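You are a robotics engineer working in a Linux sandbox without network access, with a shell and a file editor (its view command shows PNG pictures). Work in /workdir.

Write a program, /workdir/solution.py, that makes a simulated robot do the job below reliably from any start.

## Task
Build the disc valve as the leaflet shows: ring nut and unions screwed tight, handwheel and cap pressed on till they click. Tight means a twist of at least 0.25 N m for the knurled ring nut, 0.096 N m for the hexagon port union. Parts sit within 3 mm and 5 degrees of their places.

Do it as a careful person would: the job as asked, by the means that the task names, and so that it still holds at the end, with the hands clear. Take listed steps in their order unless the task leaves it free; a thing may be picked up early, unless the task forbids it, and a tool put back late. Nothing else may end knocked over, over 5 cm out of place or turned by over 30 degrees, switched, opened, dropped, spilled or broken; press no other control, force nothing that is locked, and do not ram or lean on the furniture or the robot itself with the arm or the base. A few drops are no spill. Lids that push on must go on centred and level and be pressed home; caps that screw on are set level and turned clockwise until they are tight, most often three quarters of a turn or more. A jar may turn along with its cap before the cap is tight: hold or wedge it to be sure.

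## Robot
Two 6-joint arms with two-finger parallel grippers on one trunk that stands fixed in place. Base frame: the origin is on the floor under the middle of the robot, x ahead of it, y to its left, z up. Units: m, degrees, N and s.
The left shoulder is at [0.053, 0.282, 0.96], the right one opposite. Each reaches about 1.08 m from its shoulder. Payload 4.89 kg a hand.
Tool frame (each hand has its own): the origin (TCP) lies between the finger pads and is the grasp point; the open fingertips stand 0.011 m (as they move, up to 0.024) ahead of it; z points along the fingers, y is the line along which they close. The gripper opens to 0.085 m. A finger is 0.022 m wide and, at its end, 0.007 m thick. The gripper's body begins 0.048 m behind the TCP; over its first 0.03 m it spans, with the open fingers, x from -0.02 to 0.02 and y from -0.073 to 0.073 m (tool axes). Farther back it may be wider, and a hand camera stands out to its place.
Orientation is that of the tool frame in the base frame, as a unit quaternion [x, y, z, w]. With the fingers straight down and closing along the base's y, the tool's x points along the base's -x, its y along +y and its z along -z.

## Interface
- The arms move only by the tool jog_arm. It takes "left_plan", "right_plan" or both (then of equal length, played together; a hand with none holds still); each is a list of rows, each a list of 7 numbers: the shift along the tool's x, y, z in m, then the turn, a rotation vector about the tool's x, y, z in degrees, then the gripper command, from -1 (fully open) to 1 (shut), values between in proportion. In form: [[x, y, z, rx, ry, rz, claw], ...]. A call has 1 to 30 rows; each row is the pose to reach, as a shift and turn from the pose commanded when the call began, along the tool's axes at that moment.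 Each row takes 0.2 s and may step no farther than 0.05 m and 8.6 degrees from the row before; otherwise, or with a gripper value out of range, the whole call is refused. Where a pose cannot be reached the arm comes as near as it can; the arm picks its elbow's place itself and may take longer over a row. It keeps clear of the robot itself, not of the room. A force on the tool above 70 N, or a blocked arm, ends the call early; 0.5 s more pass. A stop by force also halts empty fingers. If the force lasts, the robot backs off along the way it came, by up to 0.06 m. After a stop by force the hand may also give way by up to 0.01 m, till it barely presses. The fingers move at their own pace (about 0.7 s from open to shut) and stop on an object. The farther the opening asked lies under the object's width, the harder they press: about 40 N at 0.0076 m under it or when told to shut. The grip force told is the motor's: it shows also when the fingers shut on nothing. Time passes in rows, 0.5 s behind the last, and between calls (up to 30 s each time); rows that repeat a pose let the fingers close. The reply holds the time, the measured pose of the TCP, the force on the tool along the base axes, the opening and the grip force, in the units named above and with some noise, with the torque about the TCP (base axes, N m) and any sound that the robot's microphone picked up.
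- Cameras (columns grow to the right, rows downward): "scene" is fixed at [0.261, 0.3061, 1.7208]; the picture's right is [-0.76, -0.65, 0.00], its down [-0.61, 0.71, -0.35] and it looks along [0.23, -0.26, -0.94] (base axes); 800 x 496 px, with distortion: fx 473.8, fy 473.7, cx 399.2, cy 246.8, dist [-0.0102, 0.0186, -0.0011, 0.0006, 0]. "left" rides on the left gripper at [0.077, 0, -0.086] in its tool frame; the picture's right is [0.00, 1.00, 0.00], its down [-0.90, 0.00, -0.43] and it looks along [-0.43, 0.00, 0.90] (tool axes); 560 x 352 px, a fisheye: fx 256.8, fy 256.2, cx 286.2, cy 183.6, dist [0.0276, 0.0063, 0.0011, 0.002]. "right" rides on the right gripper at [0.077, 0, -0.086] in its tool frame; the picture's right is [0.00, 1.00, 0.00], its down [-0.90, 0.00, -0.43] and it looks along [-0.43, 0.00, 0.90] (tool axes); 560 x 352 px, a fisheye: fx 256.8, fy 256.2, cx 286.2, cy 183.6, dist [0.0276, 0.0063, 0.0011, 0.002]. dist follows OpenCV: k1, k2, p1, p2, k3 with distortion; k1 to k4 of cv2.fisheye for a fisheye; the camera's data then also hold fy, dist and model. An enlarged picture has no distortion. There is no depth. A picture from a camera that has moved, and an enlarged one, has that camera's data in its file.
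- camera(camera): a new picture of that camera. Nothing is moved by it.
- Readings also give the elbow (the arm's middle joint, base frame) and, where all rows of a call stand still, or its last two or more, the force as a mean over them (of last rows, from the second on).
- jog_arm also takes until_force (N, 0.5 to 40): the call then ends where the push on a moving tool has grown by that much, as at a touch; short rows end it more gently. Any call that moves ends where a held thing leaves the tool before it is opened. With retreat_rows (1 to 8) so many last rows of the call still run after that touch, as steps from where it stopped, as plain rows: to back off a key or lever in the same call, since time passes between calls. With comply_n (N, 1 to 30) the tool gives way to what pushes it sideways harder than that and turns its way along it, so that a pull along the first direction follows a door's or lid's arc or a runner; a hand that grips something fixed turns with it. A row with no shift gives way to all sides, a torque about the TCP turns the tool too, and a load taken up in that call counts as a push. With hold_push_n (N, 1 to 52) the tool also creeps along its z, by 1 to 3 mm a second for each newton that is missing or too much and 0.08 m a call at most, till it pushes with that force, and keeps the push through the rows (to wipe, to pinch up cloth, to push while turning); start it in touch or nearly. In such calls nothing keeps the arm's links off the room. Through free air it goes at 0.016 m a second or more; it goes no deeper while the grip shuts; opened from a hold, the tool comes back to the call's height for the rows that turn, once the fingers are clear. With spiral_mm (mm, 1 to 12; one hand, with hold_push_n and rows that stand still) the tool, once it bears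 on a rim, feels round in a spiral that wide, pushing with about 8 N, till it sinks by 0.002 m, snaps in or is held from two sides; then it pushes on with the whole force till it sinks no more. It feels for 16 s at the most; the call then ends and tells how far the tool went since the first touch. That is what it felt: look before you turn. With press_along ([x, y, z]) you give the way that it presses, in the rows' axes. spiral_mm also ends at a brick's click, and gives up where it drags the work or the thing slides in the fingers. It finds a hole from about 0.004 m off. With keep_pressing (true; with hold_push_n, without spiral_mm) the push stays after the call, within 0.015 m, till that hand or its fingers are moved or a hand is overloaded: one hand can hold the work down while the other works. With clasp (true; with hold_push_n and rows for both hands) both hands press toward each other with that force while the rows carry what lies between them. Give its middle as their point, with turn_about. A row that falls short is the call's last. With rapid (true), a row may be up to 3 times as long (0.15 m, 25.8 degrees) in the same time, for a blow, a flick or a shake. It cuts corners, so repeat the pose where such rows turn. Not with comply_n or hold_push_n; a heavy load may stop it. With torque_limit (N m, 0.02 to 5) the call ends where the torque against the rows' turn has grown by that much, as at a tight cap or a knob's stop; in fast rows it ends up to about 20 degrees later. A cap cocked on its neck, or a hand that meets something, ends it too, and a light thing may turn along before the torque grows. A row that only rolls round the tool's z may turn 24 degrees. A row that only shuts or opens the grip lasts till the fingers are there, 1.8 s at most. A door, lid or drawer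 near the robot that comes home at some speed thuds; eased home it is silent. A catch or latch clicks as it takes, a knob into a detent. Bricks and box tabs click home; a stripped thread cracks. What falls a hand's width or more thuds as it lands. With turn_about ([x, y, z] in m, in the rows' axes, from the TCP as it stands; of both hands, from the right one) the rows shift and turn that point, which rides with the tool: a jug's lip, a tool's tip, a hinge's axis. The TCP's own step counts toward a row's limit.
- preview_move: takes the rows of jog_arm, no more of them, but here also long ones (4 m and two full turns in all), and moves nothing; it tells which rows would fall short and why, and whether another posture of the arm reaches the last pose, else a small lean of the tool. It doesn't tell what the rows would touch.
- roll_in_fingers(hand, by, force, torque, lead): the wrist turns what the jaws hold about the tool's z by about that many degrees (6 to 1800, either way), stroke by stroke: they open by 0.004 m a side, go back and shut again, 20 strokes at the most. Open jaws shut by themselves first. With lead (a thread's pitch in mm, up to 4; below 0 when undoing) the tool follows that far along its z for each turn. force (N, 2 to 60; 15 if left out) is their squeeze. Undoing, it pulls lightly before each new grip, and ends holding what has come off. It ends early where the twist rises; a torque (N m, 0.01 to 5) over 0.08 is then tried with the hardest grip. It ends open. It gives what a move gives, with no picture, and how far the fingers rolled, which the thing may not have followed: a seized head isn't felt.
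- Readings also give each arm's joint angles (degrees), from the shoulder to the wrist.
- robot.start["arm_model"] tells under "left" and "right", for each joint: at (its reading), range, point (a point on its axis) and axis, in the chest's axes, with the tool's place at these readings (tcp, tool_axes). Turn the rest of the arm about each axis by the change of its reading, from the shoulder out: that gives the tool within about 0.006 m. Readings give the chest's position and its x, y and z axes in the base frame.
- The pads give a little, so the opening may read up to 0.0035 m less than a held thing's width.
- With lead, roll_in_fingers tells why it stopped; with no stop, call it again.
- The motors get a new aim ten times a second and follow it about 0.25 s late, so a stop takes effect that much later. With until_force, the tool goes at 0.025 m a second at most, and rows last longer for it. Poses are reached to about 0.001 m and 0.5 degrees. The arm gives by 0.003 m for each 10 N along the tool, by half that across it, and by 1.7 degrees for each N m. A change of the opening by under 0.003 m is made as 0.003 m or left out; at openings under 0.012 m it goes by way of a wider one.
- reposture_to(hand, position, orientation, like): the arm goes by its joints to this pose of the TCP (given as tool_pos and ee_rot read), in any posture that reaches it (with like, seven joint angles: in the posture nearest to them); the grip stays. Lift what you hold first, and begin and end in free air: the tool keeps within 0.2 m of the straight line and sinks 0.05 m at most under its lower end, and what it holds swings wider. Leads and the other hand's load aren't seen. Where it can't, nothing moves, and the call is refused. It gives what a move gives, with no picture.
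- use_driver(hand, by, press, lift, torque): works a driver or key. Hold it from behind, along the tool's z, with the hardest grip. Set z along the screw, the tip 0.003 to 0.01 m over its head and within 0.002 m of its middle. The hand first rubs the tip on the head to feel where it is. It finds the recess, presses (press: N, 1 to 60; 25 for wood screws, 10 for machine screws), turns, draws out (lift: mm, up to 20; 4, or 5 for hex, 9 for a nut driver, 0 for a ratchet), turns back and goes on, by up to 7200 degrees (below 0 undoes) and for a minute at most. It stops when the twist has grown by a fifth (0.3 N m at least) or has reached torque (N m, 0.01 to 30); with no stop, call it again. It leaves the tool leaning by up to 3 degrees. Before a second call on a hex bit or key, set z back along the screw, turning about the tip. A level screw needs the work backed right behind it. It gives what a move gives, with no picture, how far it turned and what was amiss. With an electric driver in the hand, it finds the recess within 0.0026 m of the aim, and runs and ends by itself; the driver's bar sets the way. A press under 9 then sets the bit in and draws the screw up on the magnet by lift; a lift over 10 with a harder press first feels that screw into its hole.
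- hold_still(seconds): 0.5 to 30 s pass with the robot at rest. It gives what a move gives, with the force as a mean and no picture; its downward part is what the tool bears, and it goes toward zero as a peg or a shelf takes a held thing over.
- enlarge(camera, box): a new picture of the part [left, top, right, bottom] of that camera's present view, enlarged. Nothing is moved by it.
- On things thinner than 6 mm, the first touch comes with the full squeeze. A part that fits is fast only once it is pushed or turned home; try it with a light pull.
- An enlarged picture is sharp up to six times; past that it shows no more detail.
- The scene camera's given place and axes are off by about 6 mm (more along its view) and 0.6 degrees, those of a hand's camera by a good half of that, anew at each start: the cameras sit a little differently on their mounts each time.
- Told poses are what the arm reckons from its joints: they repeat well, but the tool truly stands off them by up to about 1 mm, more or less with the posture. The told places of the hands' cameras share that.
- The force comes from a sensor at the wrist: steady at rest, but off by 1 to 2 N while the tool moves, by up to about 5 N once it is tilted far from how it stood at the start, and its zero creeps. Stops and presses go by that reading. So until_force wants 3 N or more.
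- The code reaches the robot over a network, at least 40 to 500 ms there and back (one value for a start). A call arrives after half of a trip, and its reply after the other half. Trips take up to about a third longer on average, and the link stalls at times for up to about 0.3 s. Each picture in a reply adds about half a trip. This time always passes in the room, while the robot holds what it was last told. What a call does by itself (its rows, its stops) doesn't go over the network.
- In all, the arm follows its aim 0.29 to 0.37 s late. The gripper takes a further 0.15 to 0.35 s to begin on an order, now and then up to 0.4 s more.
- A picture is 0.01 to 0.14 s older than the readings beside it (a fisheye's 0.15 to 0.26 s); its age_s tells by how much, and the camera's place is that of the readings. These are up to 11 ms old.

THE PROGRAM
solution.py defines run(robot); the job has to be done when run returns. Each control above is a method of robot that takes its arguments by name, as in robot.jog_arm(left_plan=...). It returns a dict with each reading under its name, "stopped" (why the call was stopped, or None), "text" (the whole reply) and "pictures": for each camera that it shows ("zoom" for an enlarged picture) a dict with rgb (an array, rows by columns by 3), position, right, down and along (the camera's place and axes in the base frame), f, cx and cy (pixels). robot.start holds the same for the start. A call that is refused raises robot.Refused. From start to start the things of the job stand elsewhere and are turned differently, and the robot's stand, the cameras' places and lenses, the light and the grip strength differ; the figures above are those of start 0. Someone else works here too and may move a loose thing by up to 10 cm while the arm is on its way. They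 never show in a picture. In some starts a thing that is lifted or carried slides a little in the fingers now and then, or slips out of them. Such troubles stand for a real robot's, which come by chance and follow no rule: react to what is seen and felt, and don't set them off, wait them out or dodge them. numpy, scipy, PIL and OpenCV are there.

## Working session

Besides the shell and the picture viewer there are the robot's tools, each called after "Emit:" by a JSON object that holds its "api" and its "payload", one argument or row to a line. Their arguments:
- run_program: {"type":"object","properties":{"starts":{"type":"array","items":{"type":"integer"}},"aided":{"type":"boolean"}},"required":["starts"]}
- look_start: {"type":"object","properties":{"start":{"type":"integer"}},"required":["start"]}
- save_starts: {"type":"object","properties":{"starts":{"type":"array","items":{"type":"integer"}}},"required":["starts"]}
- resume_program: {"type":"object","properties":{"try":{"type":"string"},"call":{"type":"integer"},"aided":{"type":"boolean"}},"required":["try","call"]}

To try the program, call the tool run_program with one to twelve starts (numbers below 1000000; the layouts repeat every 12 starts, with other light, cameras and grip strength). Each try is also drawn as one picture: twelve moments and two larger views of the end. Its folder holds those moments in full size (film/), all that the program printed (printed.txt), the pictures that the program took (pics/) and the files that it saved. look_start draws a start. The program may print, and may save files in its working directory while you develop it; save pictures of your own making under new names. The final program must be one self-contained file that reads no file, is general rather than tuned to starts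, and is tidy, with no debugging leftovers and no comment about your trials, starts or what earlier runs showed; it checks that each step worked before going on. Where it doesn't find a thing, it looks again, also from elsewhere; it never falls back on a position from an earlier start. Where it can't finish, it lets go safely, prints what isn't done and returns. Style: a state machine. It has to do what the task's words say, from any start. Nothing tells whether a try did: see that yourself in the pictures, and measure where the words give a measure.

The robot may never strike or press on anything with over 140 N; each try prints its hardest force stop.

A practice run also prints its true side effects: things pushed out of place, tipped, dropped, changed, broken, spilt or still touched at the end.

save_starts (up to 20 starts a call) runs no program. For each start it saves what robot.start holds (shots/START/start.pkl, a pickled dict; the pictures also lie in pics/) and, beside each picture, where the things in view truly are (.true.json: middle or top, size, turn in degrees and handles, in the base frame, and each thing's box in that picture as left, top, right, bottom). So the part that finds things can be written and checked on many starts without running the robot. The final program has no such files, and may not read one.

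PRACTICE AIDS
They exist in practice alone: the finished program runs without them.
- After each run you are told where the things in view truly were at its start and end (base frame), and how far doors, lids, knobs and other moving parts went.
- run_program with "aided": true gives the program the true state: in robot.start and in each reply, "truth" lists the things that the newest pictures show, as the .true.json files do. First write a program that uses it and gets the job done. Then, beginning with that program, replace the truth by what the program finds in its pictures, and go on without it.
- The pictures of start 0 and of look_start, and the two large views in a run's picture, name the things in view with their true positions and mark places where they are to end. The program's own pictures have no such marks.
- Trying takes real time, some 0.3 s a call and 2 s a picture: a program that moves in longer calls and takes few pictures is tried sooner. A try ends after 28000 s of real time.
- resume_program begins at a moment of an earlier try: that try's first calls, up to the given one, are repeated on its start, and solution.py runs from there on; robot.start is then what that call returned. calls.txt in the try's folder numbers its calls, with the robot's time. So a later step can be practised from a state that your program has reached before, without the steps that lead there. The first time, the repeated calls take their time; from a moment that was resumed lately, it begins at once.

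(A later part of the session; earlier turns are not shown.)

```bash
cd /workdir; cat src/i_job.py
```

```text
# ---------------------------------------------------------------- the job

class Job:
    """The state machine. A state does one thing, checks that it worked, and returns the next state."""

    MOST_VISITS = 30  # to one state within one step of the leaflet

    def __init__(self, robot):
        self.robot = robot
        self.hands = [Hand(robot, "left"), Hand(robot, "right")]
        self.hand = self.helper = self.bench = self.planner = None
        self.calibrated = False
        self.todo = list(STEPS)
        self.visits = collections.Counter()
        self.searches = 0  # surveys since a part was last found
        self.part = self.grasp = None
        self.rest = None  # where the held part is set down
        self.chances = 0  # how often it is still offered to the valve before that
        self.secured = False  # whether it has been felt to be tight or pressed home
        self.way_back = None  # of the other hand, while that is at the valve

    def run(self, state):
        while state:
            self.visits[state.__name__] += 1
            if self.visits[state.__name__] > self.MOST_VISITS or sum(hand.knocks for hand in self.hands) > 2:
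                state = self.give_up
            try:
                state = state()
            except (Trouble, self.robot.Refused) as trouble:
                print(f"{state.__name__}: {trouble}")
                state = None if state in (self.finish, self.give_up) else self.recover

    # ------------------------------------------------------------ helpers

    @property
    def kind(self):
        return self.todo[0][0]

    def site(self, height=0.0):
        """The point on the axis of the part's place, so many mm above the bench."""
        return self.bench.body.pose @ [self.todo[0][1], 0, height * MM]

    @property
    def height(self):
        """How high (mm) the foot of the part on the valve was last seen."""
        return self.part.pose.p[2] / MM

    def missing(self):
        """The parts in doubt that have to be found before the work goes on.

        At first that is any of them, as the hand must not come down on a part that it does not know of.
        When the search drags on, one of the kind that is due will do.
        """
        kinds = dict(self.todo[:1] if self.searches > 3 else self.todo)
        parts = [thing for thing in self.bench.loose if thing.kind in kinds]
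        missing = [thing for thing in parts if thing.doubtful]
        busy = self.hand.load or self.part in self.bench.fitted
        return [] if busy or (self.searches > 8 and missing != parts) else missing

    def across_body(self):
        """The yaw nearest the present one at which the camera has the body side on."""
        return self.hand.yaw + wrap(heading(self.bench.body.pose.R[:, 1]) - self.hand.yaw, 180)

    def holds(self):
        return self.hand.load and abs(self.hand.opening - self.grasp.width + 1.5 * MM) < 4 * MM

    def go(self, goal):
        require(way := self.planner.route(goal), "there is no free way for the hand")
        arrived = self.hand.play(way)
        self.planner.caution += 15 * MM * (not arrived and not self.hand.stopped)
        require(self.holds() or not self.hand.load, f"the {self.kind.name} has left the fingers")
        require(arrived, "the hand was stopped on its way")

    def look_at_loose(self, thing):
        """Measures a loose thing from two sides. It stays in doubt unless it showed in the middle of the views."""
        hand, bench, views = self.hand, self.bench, []
        for lean in (-22, 8):
            self.go(self.planner.viewpoint(thing.middle, lean, 0.19, hand.yaw, thing))
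            views.append(hand.map_view(thing.middle, 0.055, 0.22 * MM))
        pose, score = bench.close_fit(thing, views, 30 * MM)
        if score < min(thing.kind.sure + 0.11, 0.38):
            bench.dismiss(thing)
            raise Trouble(f"the {thing.kind.name} is not where it was")
        thing.doubtful = norm(pose @ thing.shape.middle - thing.middle) > 15 * MM
        thing.pose = pose
        if not thing.doubtful:
            self.searches = 0
            bench.follow_neighbours(thing, views)

    def look_at_body(self):
        """Measures the body's pose anew; tells whether it was about where expected."""
        bench, hand = self.bench, self.hand
        if bench.follow_body(hand.view(bench.body.pose @ (24 * MM * UP), 0.076)):
            return True
        centre = bench.body.pose.p
        bench.take_stock([hand.map_view(centre, 0.19, 0.7 * MM)], centre, 0.13, [BODY])
        require(bench.body.pose, "the valve body is not where it was")
        return False

    def look_in_hand(self):
        """Measures how the part sits in the fingers, where it may have slid."""
        hand, shape = self.hand, self.kind.shape
        middle = hand.held @ shape.middle
        view = hand.view(hand.pose @ middle, shape.size + 12 * MM)
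        view.camera, view.blockers = hand.mount, [(gripper(hand.opening + 1 * MM), Pose())]
        slack = [1.5, 0.3, 1, 0.5, 2, 5]
        spun = [hand.held @ Pose(turn(UP, spin)) for spin in np.arange(0, shape.period or 1, 15)]
        held, score = best_fit(shape, spun, [view], FINE, slack)
        if score < self.kind.sure + 0.2 or held.gap(hand.held)[0] > 1 * MM:
            slid = [held.turned(turn([0, 1, 0], pitch), middle).shifted([x * MM, 0, z * MM])
                    for x, z, pitch in itertools.product((0, -4, 4), (0, 4, 9), (0, -12, 12))]
            fits = [refine(shape, guess, [view], [2.5] + FINE, [3, 0.3, 3, 0.5, 8, 8]) for guess in slid]
            held, score = max(fits + [(held, score)], key=lambda fit: fit[1] - 8 * norm(fit[0] @ shape.middle - middle))
        hand.held = held
        return score > self.kind.sure

    def look_at_part(self, low, high):
        """Seeks the part on the valve, with its foot between these heights (mm)."""
        shape = self.kind.shape
        view = self.hand.view(self.site((low + high) / 2) + shape.middle, shape.size + (8 + (high - low) / 2) * MM)
        return self.bench.follow_part(self.part, view, self.todo[0][1], np.arange(low, high + 1, 2))

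    def plan_help(self, tools):
        """The first of the tool poses that lets the other hand get to the body, and that hand's way there."""
        self.helper.grip(0)
        for tool in tools[:6]:
            swept = [tool.shifted(24 * MM * UP)] + [tool @ Pose(turn(UP, degrees)) for degrees in (0, 20, 40)]
            if way := Planner(self.helper, self.bench, self.hand, swept).steadying():
                return tool, way
        return tools[0], None

    def withdraw_helper(self):
        """Takes the other hand back along the way that it came."""
        if self.way_back:
            helper, way = self.helper, self.way_back
            helper.rise(8 * MM)
            nearest = int(np.argmin([pose.gap(helper.pose)[0] for pose in way[:-1]]))
            require(helper.glide(way[nearest]) and helper.play(way[nearest:]), "the other hand cannot get back")
            self.way_back = None

    # ------------------------------------------------------------ states

    def find_body(self):
        """Looks down towards each blue patch of the scene, then from other places, until the body shows.

        The room is not known yet, so the hands stay between where they began and the robot.
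        """
        between = np.mean([self.robot.start[hand.side + "_tool_pos"] for hand in self.hands], axis=0)
        ground = between * [0.85, 0.85, 1] - 0.3 * UP
        for hand in self.hands:
            require(hand.glide(hand.pose.at_height(max(hand.pose.p[2], ground[2] + 0.4))), "a hand cannot rise")
        scene = self.robot.camera(camera="scene")["pictures"]["scene"]
        spots = blue_spots(overhead([scene], camera_of(scene), ground, 0.45, 3 * MM), ground[2] + 24 * MM)
        for spot in spots + [ground + [0, y, 0] for y in (0, -0.2, 0.2)]:
            spot = np.array([*spot[:2], ground[2]])
            hand, helper = sorted(self.hands, key=lambda hand: norm(spot - hand.linkage.points[0]))
            yaw = heading(spot - hand.linkage.points[0]) + 40 * (self.visits["find_body"] - 1)
            tool = hand.lookout(np.clip(spot, ground - 0.07, ground + 0.07), yaw)
            if hand.linkage.solve([tool])[1][0] < 4:
                continue
            require(helper.glide(helper.parked(0), 35 * MM) and hand.glide(tool, 35 * MM, 2),
                    "a hand was stopped on its way")
            view = hand.map_view(spot, 0.4, 1.5 * MM)
            body, score = seek_body(view, ground[2])
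            if score > BODY.sure + 0.05:
                self.hand, self.helper, self.bench = hand, helper, Bench(body)
                self.bench.take_stock([view], body.p, 0.36, FIXTURES)
                return self.make_room
        raise Trouble("the valve body is not in sight")

    def make_room(self):
        """Swings the other arm aside, as far as the wall allows."""
        hand, helper, bench = self.hand, self.helper, self.bench
        planner = Planner(helper, bench, hand, [hand.pose])
        goals = [helper.parked(swing) for swing in (35, 25, 15) if bench.walls]
        ways = (planner.route(goal) for goal in goals if planner.is_free([goal], bench.solids(), 14 * MM))
        if way := next(filter(None, ways), None):
            require(helper.play(way), "the other hand was stopped on its way")
        self.planner = Planner(hand, bench, helper, [helper.pose])
        return self.calibrate

    def calibrate(self):
        """Finds how the camera sits on the hand, from views of the body from several sides."""
        hand, bench, sightings = self.hand, self.bench, []
        body, yaw = bench.body, hand.yaw + wrap(self.across_body() - hand.yaw, 90)
        for change, lean in ((0, 0), (0, 22), (0, -25), (105, 0), (-105, 0)):
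            self.go(self.planner.viewpoint(body.middle, lean, 0.205, yaw + change, body))
            view = hand.view(body.middle, 0.085)
            guesses = [body.pose] + [body.pose.shifted((7, 14)[k % 2] * MM * level(30 * k)) for k in range(12)]
            pose, score = best_fit(body.shape, guesses, [view], [4, 3, 2] + FINE, [20, 20, 20, 3, 3, 3])
            require(score > BODY.sure, "the valve body is not where it was")
            sightings.append((hand.pose, view.camera.inv @ pose))
        marks = np.array([[-60, 0, 24], [60, 0, 24], [0, 25, 24], [0, -25, 24]]) * MM
        mount, pose, error = solve_mount(hand.told_mount, sightings, marks)
        require(error < 0.4, "the views of the valve body disagree")
        hand.mount, bench.top, self.calibrated = mount, pose.p[2], True
        body.pose = Pose(turn(UP, heading(pose.R[:, 0])), pose.p)
        return self.survey

    def survey(self):
        """Maps the bench from two lookouts; while a part or an obstacle is not found, from ever other ones."""
        bench, hand, searches = self.bench, self.hand, self.searches
        self.searches += 1
        centre = np.array([*np.mean(bench.footholds, axis=0), bench.top])
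        centre += 0.12 * (searches > 1) * level(137 * searches)
        yaw = heading(centre - hand.linkage.points[0]) - 45 + 50 * searches
        views = []
        for change, aside in ((0, -0.08), (90, 0.08)):
            self.go(self.planner.lookout(centre, yaw + change, aside))
            views.append(hand.map_view(centre, 0.32, 0.65 * MM))
        if searches % 4 == 3:
            bench.decoys.clear()
        bench.align(views[0], [BODY])
        bench.take_stock(views[:1], centre, 0.32, SUPPORTS)
        bench.align(views[1], SUPPORTS)
        bench.take_stock(views, centre, 0.32, FIXTURES)
        bench.take_stock(views, centre, 0.32, SMALL_THINGS, [kind for kind, _ in self.todo])
        if self.searches < 3 and not all(thing.pose for thing in bench.loose if thing.kind not in dict(STEPS)):
            return self.survey
        if lost := [thing for thing in self.missing() if not thing.pose]:
            bench.suspect(self.part if self.part in lost else lost[0], views, centre, 0.32, searches)
        return self.choose

    def choose(self):
        """Decides what the present step needs next."""
        bench = self.bench
        if not self.todo:
            return self.finish
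        if not bench.body.pose:
            return self.survey
        if self.hand.load:
            return self.place if self.chances else self.set_down
        if self.part in bench.fitted:
            return self.check
        if missing := self.missing():
            return self.confirm if any(thing.pose for thing in missing) else self.survey
        self.part = min((thing for thing in bench.loose if thing.kind is self.kind and not thing.doubtful),
                        key=lambda thing: (thing is not self.part, norm(thing.middle - self.site())))
        return self.inspect

    def confirm(self):
        """Takes a close look at a part that has shown only faintly."""
        thing = next(thing for thing in self.missing() if thing.pose)
        try:
            self.look_at_loose(thing)
        except Trouble:
            self.bench.dismiss(thing)
            raise
        return self.choose

    def inspect(self):
        """Measures the part and plans how to take it."""
        bench, part = self.bench, self.part
        self.look_at_loose(part)
        if part.doubtful:
            return self.inspect
        if norm(part.pose.p - self.site(self.kind.home)) < 2 * MM and angle(part.pose.z, UP) < 4:
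            bench.move(part, bench.fitted, bench.body.pose.inv @ part.pose)
            return self.check
        self.grasp, rest = self.planner.plan(part, self.site())
        self.rest, self.chances = (rest, 0) if rest else (part.pose, 3)
        return self.pick

    def pick(self):
        """Takes the part, after a last look that it has not been moved."""
        hand, part, grasp, others = self.hand, self.part, self.grasp, self.bench.solids(self.part)
        hand.grip(grasp.opening)
        self.go(grasp.hover)
        view = hand.view(part.middle, part.shape.size + 10 * MM)
        pose, score = refine(part.shape, part.pose, [view], FINE, [0.4, 0.4, 0.2, 0.3, 0.3, 1], others)
        shown = len(view.visible_edges(part.shape, part.pose, others)[0]) > 40
        if shown and (score < part.kind.sure or pose.gap(part.pose)[0] > 2 * MM):
            return self.inspect
        self.planner.tried.append(grasp.tool)
        hand.feel_towards(grasp.tool, 6)
        require(hand.pose.gap(grasp.tool)[0] < 2 * MM, f"the fingers met something above the {part.kind.name}")
        hand.load, hand.held = part.shape, hand.pose.inv @ part.pose
        hand.grip(0)
        require(self.holds(), f"the fingers did not shut on the {part.kind.name}")
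        self.bench.move(part)
        return self.choose

    def set_down(self):
        """Leaves the held part where it can be taken in a better way."""
        hand, shape, planner = self.hand, self.kind.shape, self.planner
        tool = self.rest @ hand.held.inv
        self.go(tool.shifted(25 * MM * UP))
        if self.look_in_hand():
            corrected = hand.carrying(self.rest, tool.R)
            if planner.is_free([corrected], self.bench.solids(), -1 * MM):
                tool = corrected
        require(hand.glide(tool.shifted(12 * MM * UP), 5 * MM), "the hand was stopped on its way")
        hand.feel_towards(tool.shifted(-2 * MM * UP), 4)
        require(self.holds(), f"the {self.kind.name} has left the fingers")
        pose = hand.pose @ hand.held
        if angle(pose.z, UP) < 30:
            pose = Pose(turn_onto(pose.z, UP) @ pose.R, [*pose.p[:2], (pose @ shape.skin)[:, 2].min()])
        hand.let_go(self.grasp.width + 12 * MM)
        hand.rise(40 * MM)
        self.bench.move(self.part, self.bench.loose, pose)
        return self.inspect

    def place(self):
        """Lines the held part up over its place and lowers it there."""
        hand, kind, planner = self.hand, self.kind, self.planner
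        self.chances, hand.clicks = self.chances - 1, 0
        yaw, stroke = self.across_body(), 0
        if kind.pitch:
            yaw, stroke = planner.sweep(self.site(kind.home) + hand.held.p[2] * UP, self.grasp.width)
        fitting = lambda: planner.fitting(kind, self.site(), hand.held, self.grasp.width, yaw)
        for _ in range(4):
            require(tool := fitting(), f"the {kind.name} cannot be fitted as it is held")
            self.go(tool.shifted((kind.entry + 12) * MM * UP))
            if not self.look_in_hand():
                return self.choose
            if self.look_at_body() and fitting() and np.less(tool.gap(fitting()), (4 * MM, 4)).all():
                break
        else:
            raise Trouble(f"the {kind.name} does not stay lined up")
        tool = fitting()
        require(hand.glide(tool.shifted((kind.entry + 12) * MM * UP), 5 * MM, 1), "the hand was stopped on its way")
        beyond = 0 if kind in (SEAT, BEARING) else 2
        hand.feel_towards(tool.shifted((kind.let_go - beyond) * MM * UP), 9)
        require(self.holds(), f"the {kind.name} has left the fingers")
        if hand.pose.p[2] - tool.p[2] > (kind.let_go + (4 if kind is BONNET else 1.5)) * MM:
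            print(f"place: the {kind.name} does not go in")
            hand.glide(tool.shifted((kind.entry + 12) * MM * UP), 8 * MM)
            return self.choose
        if kind.pitch:
            stroke -= abs(wrap(hand.yaw - yaw))
            hand.play([hand.pose.turned(turn(UP, -degrees), hand.pose @ hand.held.p)
                       for degrees in np.arange(8, stroke + 9, 8)[:-1]] or [hand.pose], hold_push_n=4, torque_limit=0.1)
        self.leave_on_valve(kind.home if kind in (SEAT, BEARING) else kind.let_go)
        hand.rise(12 * MM)
        return self.check

    def leave_on_valve(self, height):
        self.hand.let_go(self.grasp.width + (5.5 if self.kind is UNION else 9) * MM)
        self.bench.move(self.part, self.bench.fitted, Pose(None, [self.todo[0][1], 0, height * MM]))
        self.secured = False

    def check(self):
        """Looks how the part sits on the valve, and decides whether the step is done."""
        bench, kind = self.bench, self.kind
        yaw = self.across_body() + 180 * (self.visits["check"] > 3)
        self.go(self.planner.viewpoint(self.site(kind.home) + kind.shape.middle, 0, 0.18 + kind.shape.height / 2,
                                       yaw, bench.body, *bench.fitted))
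        if not self.look_at_body():
            return self.check
        if not (self.look_at_part(kind.home - 1, kind.home + 6) or self.look_at_part(kind.home + 7, kind.entry + 2)):
            bench.move(self.part, bench.loose, bench.body.pose @ self.part.pose)
            return self.inspect
        above = self.height - kind.home
        if kind.pitch:
            done, remedy = self.secured and above < 2, self.screw if above < 7 else None
        elif kind in (HANDWHEEL, CAP):
            done, remedy = self.secured and above < (3 if self.hand.clicks else 1.5), self.press
        else:
            done = above < (1.5 if kind.press else 2.5) and angle(self.part.pose.z, UP) < 4
            remedy = self.press if kind.press else None
        if done:
            self.todo.pop(0)
            self.visits.clear()
            self.part, self.planner.caution, self.planner.tried = None, 0.0, []
            return self.choose
        if remedy and (self.visits["check"] % 5 or above < 2):
            return remedy
        bench.move(self.part, bench.loose, bench.body.pose @ self.part.pose)
        return self.inspect

    def screw(self):
        """Runs the part down its thread, stroke by stroke, until it stalls on its seat."""
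        hand, kind = self.hand, self.kind
        width, tips = kind.hold[0] * MM, kind.hold[1] * MM + tip_reach(kind.hold[0] * MM)
        opening, idle_strokes = width + (5.5 if kind is UNION else 10) * MM, 0
        yaw, stroke = self.planner.sweep(self.site(kind.home) + tips * UP, opening)
        grasp = lambda: Pose(tool_axes(yaw), self.site(self.height) + tips * UP)
        hand.grip(opening)
        self.go(grasp().shifted(12 * MM * UP))
        while idle_strokes < 3:
            before = self.height
            require(hand.glide(grasp().shifted(8 * MM * UP), 5 * MM) and not hand.feel_towards(grasp(), 8),
                    f"the fingers met something above the {kind.name}")
            hand.grip(0)
            require(abs(hand.opening - width) < 4 * MM, f"the fingers did not shut on the {kind.name}")
            last = (before - kind.home) / kind.pitch * 360 < stroke + 120
            stalled = not hand.play(hand.rolls(stroke, 7 if last else 15), hold_push_n=4, torque_limit=0.09)
            hand.grip(opening)
            hand.rise(13 * MM)
            back = hand.rolls(20 - (yaw - hand.yaw + 20) % 360, 22)
            require(hand.play(back + back[-1:] * 2), "the hand was stopped in turning")
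            if not (self.look_at_body() and self.look_at_part(before - 2, before)):
                return self.check
            sank = before - self.height > 0.3 * kind.pitch * stroke / 360
            if self.height < kind.home + 1 and (stalled or not sank):
                return self.line_up
            idle_strokes += not sank
        return self.check

    def line_up(self):
        """Brings the fingers over the seated part's grip. For the nut, the other hand holds the body down."""
        hand, helper, kind, body = self.hand, self.helper, self.kind, self.bench.body.pose
        width, tips = (size * MM for size in kind.wrench)
        along = heading(body.R[:, 0])
        yaws = along + (heading(self.part.pose.R[:, 0]) + np.arange(0, 360, 60) if kind is UNION
                        else 15 + np.arange(0, 360, 30))
        hand.grip(width + (7 if kind is UNION else 10) * MM)
        tools = self.planner.uprights(self.site(self.height) + (tips + tip_reach(width)) * UP,
                                      sorted(yaws, key=lambda yaw: abs(wrap(yaw - 15 - along, 180))),
                                      hand.opening, self.part)
        tool, way = self.plan_help(tools) if kind is NUT else (tools[0], None)
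        self.grasp = Grasp(tool, width, hand.opening, tool.shifted(24 * MM * UP))
        self.go(self.grasp.hover)
        if way:
            self.way_back = way[::-1] + [helper.pose] * 3
            require(helper.play(way), "the other hand was stopped on its way")
            helper.tare()
            require(helper.feel_towards(way[-1].shifted(-12 * MM * UP), 4) and helper.bear_down(20, keep_pressing=True),
                    "the other hand does not bear on the valve body")
        return self.tighten

    def tighten(self):
        """Gives the seated part its full twist, measured at the wrist.

        Where the body is not held and may turn along, the hand pushes it onto the bench meanwhile.
        """
        hand, kind, grasp = self.hand, self.kind, self.grasp
        hand.tare(4)
        require(not hand.feel_towards(grasp.tool, 8), f"the fingers met something above the {kind.name}")
        hand.grip(0)
        require(abs(hand.opening - grasp.width) < 3 * MM, f"the fingers did not shut on the {kind.name}")
        push = {} if self.way_back else {"hold_push_n": 12 if kind is NUT else 9}
        self.secured = hand.twist_to(kind.twist, **push) and hand.pose.p[2] > grasp.tool.p[2] - 2.3 * MM
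        hand.grip(grasp.opening)
        self.withdraw_helper()
        hand.rise(20 * MM)
        return self.check

    def press(self):
        """Pushes the part home with the fingertips, harder at each try."""
        hand, (opening, force) = self.hand, self.kind.press
        hand.grip(opening * MM)
        top = self.site(self.height) + (self.kind.shape.height + tip_reach(hand.opening)) * UP
        tool = self.planner.uprights(top, self.across_body() + np.array([0, 180, 90, 270]), hand.opening,
                                     self.bench.body, *self.bench.fitted)[0]
        self.go(tool.shifted(8 * MM * UP))
        hand.tare()
        require(hand.feel_towards(tool.shifted(-4 * MM * UP), 4) and abs(hand.pose.p[2] - top[2]) < 3 * MM,
                f"the top of the {self.kind.name} was not felt")
        hand.bear_down(min(force * (0.8 + 0.2 * self.visits["press"]), 42))
        hand.rise(15 * MM)
        self.secured = hand.clicks > 0 or self.visits["press"] > 2
        return self.check

    def recover(self):
        """Gets the hands clear after trouble, and finds out what has become of the part."""
        hand, bench = self.hand, self.bench
        if not self.calibrated:
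            return self.find_body
        hand.rest()
        if hand.load and not self.holds():
            over_site = bench.body.pose and norm((hand.pose @ hand.held.p - self.site())[:2]) < 6 * MM
            if over_site:
                self.leave_on_valve(self.kind.let_go)
            else:
                self.part.seen_at = hand.pose.at_height(bench.top).p
                hand.let_go(hand.opening + 6 * MM)
                bench.move(self.part, bench.loose)
        elif not hand.load and hand.claw == 1:
            hand.grip(hand.opening + 6 * MM)
        self.withdraw_helper()
        if hand.pose.p[2] < bench.top + 0.14:
            hand.rise(40 * MM)
        else:
            over_bench = [*np.mean(bench.footholds, axis=0), bench.top + 0.3]
            hand.glide(hand.pose.shifted(0.3 * (over_bench - hand.pose.p)))
        return self.survey

    def finish(self):
        print("The valve is built.")
        self.hand.glide(self.hand.pose.at_height(self.bench.top + 0.25))

    def give_up(self):
        """Lets go of the part on the bench, clears the hand and tells what is left to do."""
        print("Not done:", ", ".join(kind.name for kind, _ in self.todo))
        hand = self.hand
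        self.withdraw_helper()
        if hand and hand.load:
            tool = self.rest @ hand.held.inv
            self.go(tool.shifted(25 * MM * UP))
            hand.feel_towards(tool.shifted(-5 * MM * UP), 4)
        if hand:
            hand.let_go(hand.opening + 8 * MM)
            hand.glide(hand.pose.at_height(max(hand.pose.p[2], self.bench.top + 0.25)))


def run(robot):
    job = Job(robot)
    job.run(job.find_body)
```

```bash
cd /workdir; cat src/h_plan.py
```

```text
# ---------------------------------------------------------------- planning grasps and moves

@dataclasses.dataclass
class Grasp:
    """A tool pose at which the fingers shut on that width, and how the hand gets there."""

    tool: Pose
    width: float
    opening: float = 0.0
    hover: Pose = None


def fan(step):
    """Angles round the circle, the smallest first."""
    return sorted(np.arange(-180, 180, step), key=abs)


class Planner:
    """Finds poses and routes that the arm reaches and that keep clear of all known things."""

    HOVER = 36 * MM
    STEEPEST = 57

    def __init__(self, hand, bench, other, tools):
        """Plans for one hand, while the other hand may be at any of these tool poses."""
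        self.hand, self.bench = hand, bench
        self.caution = 0.0  # room that the arm's links keep on top of the usual
        self.tried = []  # tool poses of grasps that are not to be made again
        _, _, links, radii = other.linkage.solve(tools)
        x, _, z = other.linkage.points[0]
        self.robot = [(Slab(230, 1100, (z - 0.15) / MM), Pose(None, [x, 0, 0]))]
        radii[:Linkage.UPPER_ARM] += 22 * MM
        self.robot += [(Balls(centres, radii), Pose()) for centres in links]
        self.robot += [(gripper(other.opening), tool) for tool in tools]

    @property
    def barriers(self):
        """What the arm keeps clear of besides the things on the bench."""
        berths = [(BERTH, thing.pose) for thing in self.bench.loose if thing.pose and thing.kind is PLUG_GAUGE]
        return self.robot + self.bench.walls + berths

    def reaches(self, tools, solids, in_passing=False):
        """Which of the poses the arm gets to with its links in free air; in passing it needs less to spare."""
        _, margin, centres, radii = self.hand.linkage.solve(tools)
        moving = slice(Linkage.UPPER_ARM, None)
        room = self.bench.room(centres[:, moving], solids + self.barriers, 0.13) - radii[moving]
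        degrees, distance = (1, 6 * MM) if in_passing else (5, 12 * MM + self.caution)
        return (margin > degrees) & (room.min(1) > distance)

    def room(self, tool, opening, solids):
        """The least room that the gripper has at this pose."""
        model = gripper(opening)
        return (self.bench.room(tool @ model.skin, solids + self.barriers) - model.margins).min()

    def is_free(self, tools, solids, margin, in_passing=False):
        """Whether the hand as it is, with its load, has that much room at all these poses."""
        hand = self.hand
        return self.reaches(tools, solids, in_passing).all() and all(
            self.room(tool, hand.opening, solids) > margin
            and (not hand.load or self.bench.room((tool @ hand.held) @ hand.load.skin, solids).min() > margin)
            for tool in tools)

    def route(self, goal):
        """Rows to the goal: straight if that is free, else up, across and down, as low as may be; or None."""
        hand, start, solids = self.hand, self.hand.pose, self.bench.solids()
        step = 22 * MM if hand.load else 35 * MM
        lowest = self.bench.top + (90 * MM if norm((goal.p - start.p)[:2]) > 40 * MM else 0)
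        highest = max(start.p[2], goal.p[2], lowest)
        legs = [(start, goal)] if min(start.p[2], goal.p[2]) > lowest else []
        legs += [(start.at_height(highest + rise), goal.at_height(highest + rise))
                 for rise in (0, 0.015, 0.03, 0.05, 0.08, 0.12, 0.18, 0.26)]
        for first, last in legs:
            samples = hand.way_to(last, 12 * MM, first)
            if samples and self.is_free([first] + samples, solids, 10 * MM, in_passing=True):
                up = start.line_to(first, 15 * MM, 8) + [first] if start.gap(first)[0] > MM else []
                down = [last] + last.line_to(goal, 15 * MM, 8) if last.gap(goal)[0] > MM else []
                return up + hand.way_to(last, step, first) + down + [goal] * 2
        return None

    def viewpoint(self, point, lean, distance, yaw, *but):
        """A free pose with a clear sight of the point, as like the one asked for as may be."""
        hand, solids = self.hand, self.bench.solids()
        marks = point + np.array([15 * MM * UP + 12 * MM * level(90 * k) for k in range(4)])
        for farther, share, change in itertools.product((0, 0.04, 0.1), (1, 0.5), fan(30)):
            tool = hand.viewpoint(point, yaw + change, share * lean, distance + farther)
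            if (self.is_free([tool], solids, 14 * MM)
                    and in_sight(marks, (tool @ hand.mount).p, self.bench.solids(*but)).all()):
                return tool
        raise Trouble("there is no place to look from")

    def lookout(self, point, yaw, aside):
        """A free pose from which to overlook the bench round the point."""
        for change in fan(30):
            tool = self.hand.lookout(point, yaw + change, aside)
            if self.is_free([tool], self.bench.solids(), 14 * MM):
                return tool
        raise Trouble("there is no place to overlook the bench from")

    def sweep(self, point, opening):
        """The yaw from which the upright tool can roll farthest clockwise at this point, and how far."""
        bench, first = self.bench, self.hand.yaw_for_wrist(point, -150)
        others = bench.solids(bench.body, *bench.fitted)
        tools = [Pose(tool_axes(first - degrees), point) for degrees in range(0, 301, 10)]
        runs, count = ndimage.label(self.reaches(tools, others)
                                    & [self.room(tool, opening, others) > 0 for tool in tools])
        require(count, "there is no room to turn the hand")
        longest = np.flatnonzero(runs == np.bincount(runs)[1:].argmax() + 1)
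        return first - 10.0 * longest[0], 10.0 * (longest[-1] - longest[0])

    def uprights(self, point, yaws, opening, *but):
        """The upright tool at this point, at those of the yaws that leave room to roll on a little."""
        solids, found = self.bench.solids(*but), []
        for yaw in yaws:
            tools = [Pose(tool_axes(yaw - degrees), point) for degrees in (0, 20, 40, 60)]
            wrist = self.hand.linkage.solve(tools)[0][:, 5]
            if (self.reaches(tools, solids).all() and np.ptp(wrist) < 90
                    and min(self.room(tool, opening, solids) for tool in tools[:2]) > 0):
                found.append(tools[0])
        require(found, "there is no room for the fingers")
        return found

    def steadying(self):
        """Rows that bring the shut fingertips, leaning outwards, to 8 mm over an end of the body; or None."""
        body, solids = self.bench.body.pose, self.bench.solids()
        for lean, change, end, side, facing in itertools.product((45, 55, 35), (0, 25, -25, 50, -50), *[(1, -1)] * 3):
            R = tool_axes(heading(facing * end * body.R[:, 0]) + change, -facing * lean)
            tip = np.array([-facing * 11 * MM, 0, tip_reach(0)])
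            hover = Pose(R, body @ (np.array([52 * end, 14 * side, 32]) * MM) - R @ tip)
            entry = hover.shifted(0.03 * UP - 0.07 * hover.z)
            last = entry.line_to(hover, 10 * MM, 8)
            if self.is_free([hover.shifted(-4 * MM * UP)], solids, 2 * MM) and self.is_free(last, solids, 4 * MM):
                way = self.route(entry)
                if way and self.is_free(way, solids, 8 * MM, in_passing=True):
                    return way + last + [hover] * 2
        return None

    def approach(self, grasp, thing, pose):
        """Completes the grasp with an opening and a hover pose, or gives None if it cannot be made."""
        others, itself, tool = self.bench.solids(thing), [(thing.shape, pose)], grasp.tool
        shut = gripper(grasp.width + 1 * MM)
        if (any(np.less(tool.gap(tried), (3 * MM, 7)).all() for tried in self.tried)
                or self.room(tool, grasp.width, others) < 0.6 * MM
                or thing.shape.distance((pose.inv @ tool) @ shut.skin).min() < -0.5 * MM):
            return None
        for play, back in itertools.product((14, 10, 7, 5), (UP, -tool.z)):
            opening = grasp.width + play * MM
            way = [tool.shifted(share * self.HOVER * back) for share in (0, 0.15, 0.35, 0.6, 1)]
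            if (all(self.room(at, opening, others + itself) > 0.8 * MM for at in way)
                    and self.reaches(way + [tool.shifted(0.08 * UP)], others).all()):
                return Grasp(tool, grasp.width, opening, way[-1])
        return None

    def grasp_from_above(self, thing, pose):
        """The roomiest grasp along the thing's axis: the one by which it is fitted."""
        if angle(pose.z, UP) > 50:
            return None
        width, tips = (size * MM for size in thing.kind.hold)
        first = heading(pose.R[:, 0]) + 15
        yaws = sorted(first + np.arange(0, 360, 30 if thing.kind is HANDWHEEL else 15),
                      key=lambda yaw: abs(wrap(yaw - self.hand.yaw)))
        found = []
        for yaw in yaws:
            tool = Pose(turn_onto(UP, pose.z) @ tool_axes(yaw), pose @ ((tips + tip_reach(width)) * UP))
            if grasp := self.approach(Grasp(tool, width), thing, pose):
                spare = self.room(tool, grasp.opening + 4 * MM, self.bench.solids(thing))
                found.append((min(spare, 2 * MM) + grasp.opening - width, grasp))
                if found[-1][0] > 15.5 * MM:
                    break
        return max(found, key=lambda pair: pair[0], default=(0, None))[1]

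    def pinches(self, thing, pose):
        """Grasps across the thing or from end to end, each with how well the pads bear on it (mm)."""
        spread, frames = np.linspace(-1, 1, 5)[:, None], []
        standing = abs(pose.z[2]) > 0.94
        for yaw in np.arange(0, 360, 22.5) if standing else heading(pose.z) + np.array([0, 180]):
            for lean in (-55, -45, -35, -20, 0, 20, 35, 45, 55) if standing else range(-55, 56, 5):
                R = tool_axes(yaw, lean)
                R = turn_onto(R[:, 1], R[:, 1] - pose.z * (pose.z @ R[:, 1])) @ R
                frames += [(R, width, (low + high) / 2, spread * (high - low) / 2 * pose.z @ R)
                           for width, low, high in thing.kind.bands]
        for along in (pose.z, -pose.z) if abs(pose.z[2]) < 0.5 else ():
            R, height = tool_axes(heading(along) - 90), thing.shape.height / MM
            frames.append((turn_onto(R[:, 1], along) @ R, height, height / 2, spread * [5, 0, 0]))
        for R, width, height, line in frames:
            for aside, depth in itertools.product(np.arange(-12, 13, 1.5), (1, 2, 3, 4, 5.5, 7, 10)):
                inset = np.minimum(depth - line[:, 2], 11 - np.abs(aside + line[:, 0]))
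                place = np.array([aside * MM, 0, tip_reach(width * MM) - depth * MM])
                yield (np.clip(inset, 0, 6).mean(),
                       Grasp(Pose(R, pose @ (height * MM * UP) - R @ place), width * MM))

    def turnings(self, thing, pose, tilts):
        """Grasps that can bring the thing to one of the tilts on level ground, the surest first.

        With each comes the thing's orientation there.
        """
        found, known = [], {}
        foot = (pose @ thing.shape.skin)[:, 2].min()
        for bearing, grasp in self.pinches(thing, pose):
            R, key = grasp.tool.R, (grasp.tool.R.tobytes(), grasp.width)
            if key not in known:
                known[key] = self.droop(R, grasp.width), []
                for tilt, sign in itertools.product(tilts, (1, -1)):
                    swing = turn_onto(pose.z, turn(R[:, 1] * [1, 1, 0], sign * tilt) @ UP)
                    if angle(swing @ R[:, 2], -UP) < self.STEEPEST and (tilt or sign > 0):
                        droop = max(self.droop(swing @ R, grasp.width + play) for play in (0, 12 * MM))
                        low = (thing.shape.skin @ (swing @ pose.R)[2]).min() + droop
                        known[key][1].append((tilt, swing, low))
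            droop, swings = known[key]
            for tilt, swing, low in swings:
                spare = min(grasp.tool.p[2] - droop - max(self.bench.top, foot - 16 * MM),
                            swing[2] @ (grasp.tool.p - pose.p) - low)
                if bearing > 1.0 and spare > 0.9 * MM:
                    steep = max(angle(R[:, 2], -UP), angle(swing @ R[:, 2], -UP))
                    merit = bearing + min(spare / MM, 2) / 2 - 0.03 * steep - 0.08 * abs(tilt - tilts[0])
                    found.append((merit, grasp, swing @ pose.R))
        return [entry[1:] for entry in sorted(found, key=lambda entry: -entry[0])]

    @staticmethod
    def droop(R, opening):
        """How far the gripper reaches below its TCP."""
        return (gripper(opening).margins - gripper(opening).skin @ R[2]).max()

    def clutches(self, thing, pose):
        """Grasps on whatever the fingers can get at of the thing, those with the squarest bearing first."""
        cell, middle, others = 1.5 * MM, pose @ thing.shape.middle, self.bench.solids(thing)
        points, half, found = pose @ thing.shape.surface - middle, math.ceil(thing.shape.size / cell) + 5, []
        corners = np.array([[x, y, z] for x in (-11, 0, 11) for y, z in ((2.5, 0), (10, 0), (17, -6.5), (17, -25))])

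        def under_pads(heights, inset):
            """The greatest of the heights that a pad covers, for each place of its tip, sparing so many cells."""
            widened = ndimage.maximum_filter1d(heights, 15 - 2 * inset, axis=-2)
            return np.maximum.accumulate(np.roll(widened, inset, -1), -1)

        for yaw, lean, cant in itertools.product(range(0, 360, 15), (0, 22, -22, 45, -45), (0, 20, -20, 40, -40)):
            R = tool_axes(yaw, lean) @ turn([1, 0, 0], cant)
            x, y, z = (points @ R).T
            sides = np.full((2, 2 * half + 1, 2 * half + 1), -1.0)
            for side, heights in zip(sides, (y, -y)):
                np.maximum.at(side, tuple(np.round([x / cell, z / cell]).astype(int) + half), heights)
            front, back = under_pads(sides, 0)
            opposed = ndimage.maximum_filter(sides, (1, 3, 3)).sum(0)
            misfits = np.array([front + back - under_pads(opposed, inset) for inset in (3, 4, 5)])
            columns, rows = np.nonzero((front + back > 1.5 * MM) & (misfits[0] < 4 * MM))
            widths = (front + back)[columns, rows]
            tips = np.column_stack([(columns - half) * cell, (front - back)[columns, rows] / 2, (rows - half) * cell])
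            finger = corners * MM + widths[:, None, None] * [0, 0.5, 0]
            fingers = (tips[:, None] + np.hstack([finger, finger * [1, -1, 1]])) @ R.T + middle
            room = self.bench.room(fingers, others, 3 * MM).min(1)
            merit = (room - np.clip(misfits[:, columns, rows], 0, 5 * MM).mean(0) - 0.05 * np.abs(tips[:, 0])
                     - 0.03 * MM * (abs(lean) + 2 * abs(cant)))
            for k in [k for k in np.argsort(-merit) if room[k] > 0.8 * MM][:2]:
                tool = Pose(R, middle + R @ (tips[k] - tip_reach(widths[k]) * UP))
                found.append((merit[k], Grasp(tool, widths[k])))
        grasps = (self.approach(grasp, thing, pose) for _, grasp in sorted(found, key=lambda pair: -pair[0]))
        return filter(None, grasps)

    def open_spots(self, thing, near):
        """Level places with room round them, the best for a thing that is now near that point first."""
        bench, size = self.bench, thing.shape.size
        line = np.arange(-0.26, 0.26, 8 * MM)
        grid = np.stack(np.meshgrid(line, line, [0]), -1).reshape(-1, 3) + [*bench.body.pose.p[:2], bench.top]
        grounds = [(grid[[bench.inland(point) > 15 * MM for point in grid]], None)]
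        for board in (t for t in bench.loose if t.pose and t.kind in BOARDS):
            points = grid + board.shape.height * UP
            sunk = board.pose.inv @ (points - 8 * MM * UP)
            ring = [0 * UP] + [0.6 * size * level(45 * k) for k in range(8)]
            grounds.append((points[np.all([board.shape.distance(sunk + out) < -4 * MM for out in ring], 0)], board))
        rated, doubtful = [], [(kind.shape, pose) for kind, pose in bench.decoys]
        for points, board in grounds:
            room = bench.room(points + 8 * MM * UP, bench.solids(thing, board) + doubtful, 0.06, floor=False)
            merit = np.minimum(room, size + 30 * MM) - 0.12 * np.linalg.norm(points - near, axis=1)
            rated += zip(merit[room > size + 6 * MM], points[room > size + 6 * MM])
        spots = []
        for _, point in sorted(rated, key=lambda pair: -pair[0]):
            if len(spots) < 14 and all(norm(point - other) > 30 * MM for other in spots):
                spots.append(point)
        return spots

    def settings(self, thing, R, held, width, spots):
        """Poses on the spots, turned from R about the vertical, at which the hand can leave the thing."""
        others, shape = self.bench.solids(thing), thing.shape
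        for spot in spots:
            x, y, _ = R @ shape.middle
            first = Pose(R, spot - [x, y, (shape.skin @ R[2]).min()])
            poses = [first.turned(turn(UP, change), spot) for change in fan(20)]
            tools = [pose @ held.inv for pose in poses]
            able = self.reaches(tools, others) & self.reaches([tool.shifted(0.08 * UP) for tool in tools], others)
            for pose, tool in itertools.compress(zip(poses, tools), able):
                if (self.room(tool, width + 12 * MM, others) > 0.5 * MM
                        and self.room(tool.shifted(3 * MM * UP), width + 18 * MM, others) > 3 * MM):
                    yield pose

    def able_turnings(self, thing, pose, tilts, most):
        """Those turnings whose grasps can be made, at most two for each width and orientation of the tool."""
        made = collections.Counter()
        for grasp, R in self.turnings(thing, pose, tilts):
            key = grasp.tool.R.tobytes(), grasp.width
            if made.total() < most and made[key] < 2:
                if grasp := self.approach(grasp, thing, pose):
                    made[key] += 1
                    yield grasp, R

    def righting(self, thing, pose, most=8):
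        """A grasp, and the pose to set the thing down in so that it ends upright; or None."""
        tilts = [tilt for tilt in (0, 12, 24) if tilt <= thing.kind.steady]
        spots = self.open_spots(thing, pose.p)
        for grasp, R in self.able_turnings(thing, pose, tilts, most):
            settings = self.settings(thing, R, grasp.tool.inv @ pose, grasp.width, spots)
            for rest in itertools.islice(settings, 20):
                stood = Pose(None, [*rest.p[:2], (rest @ thing.shape.skin)[:, 2].min()])
                if self.grasp_from_above(thing, stood):
                    return grasp, rest
        return None

    def fitting(self, kind, site, held, width, yaw):
        """The tool pose, near that yaw, that has the held thing upright at the site; or None."""
        solids = self.bench.solids()
        for change in fan(15):
            R = turn_onto(tool_axes(yaw + change) @ held.z, UP) @ tool_axes(yaw + change)
            tool = Pose(R, site - R @ held.p)
            way = [tool.shifted(height * MM * UP) for height in (kind.let_go, kind.entry + 12)]
            if self.reaches(way, solids).all() and self.room(way[0], width + 5 * MM, solids) > -1.5 * MM:
                return tool
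        return None

    def headway(self, thing, pose, site, most):
        """A grasp that fits the thing or rights it, and where to set it down in that case; or None."""
        if grasp := self.grasp_from_above(thing, pose):
            return grasp, None
        if thing.kind.steady >= 0:
            return self.righting(thing, pose, most)
        for grasp, _ in self.able_turnings(thing, pose, [0], 3 * most):
            if self.fitting(thing.kind, site, grasp.tool.inv @ pose, grasp.width, self.hand.yaw):
                return grasp, None
        return None

    def plan(self, thing, site):
        """The next grasp on the thing, and where to set it down; None there means: fit it.

        A thing that allows no headway is laid on its side where it does. Failing that it is moved into
        the open, about as it lies.
        """
        pose = thing.pose
        if plan := self.headway(thing, pose, site, 8):
            return plan
        spots, fallback = self.open_spots(thing, pose.p), None
        for grasp, R in self.able_turnings(thing, pose, [thing.kind.lying], 3):
            for spot in spots[:6]:
                settings = self.settings(thing, R, grasp.tool.inv @ pose, grasp.width, [spot])
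                for rest in itertools.islice(settings, 0, None, 3):
                    fallback = fallback or (grasp, rest)
                    if self.headway(thing, rest, site, 2):
                        return grasp, rest
        if fallback:
            return fallback
        tilt = min((0, thing.kind.lying, 180), key=lambda tilt: abs(tilt - angle(pose.z, UP)))
        settled = turn_onto(pose.z, tipped(pose.z, tilt)) @ pose.R
        for grasp in itertools.islice(self.clutches(thing, pose), 12):
            for R in (settled, pose.R):
                for rest in self.settings(thing, R, grasp.tool.inv @ pose, grasp.width, spots[:8]):
                    return grasp, rest
        self.tried.clear()
        raise Trouble(f"the {thing.kind.name} cannot be grasped where it lies")
```

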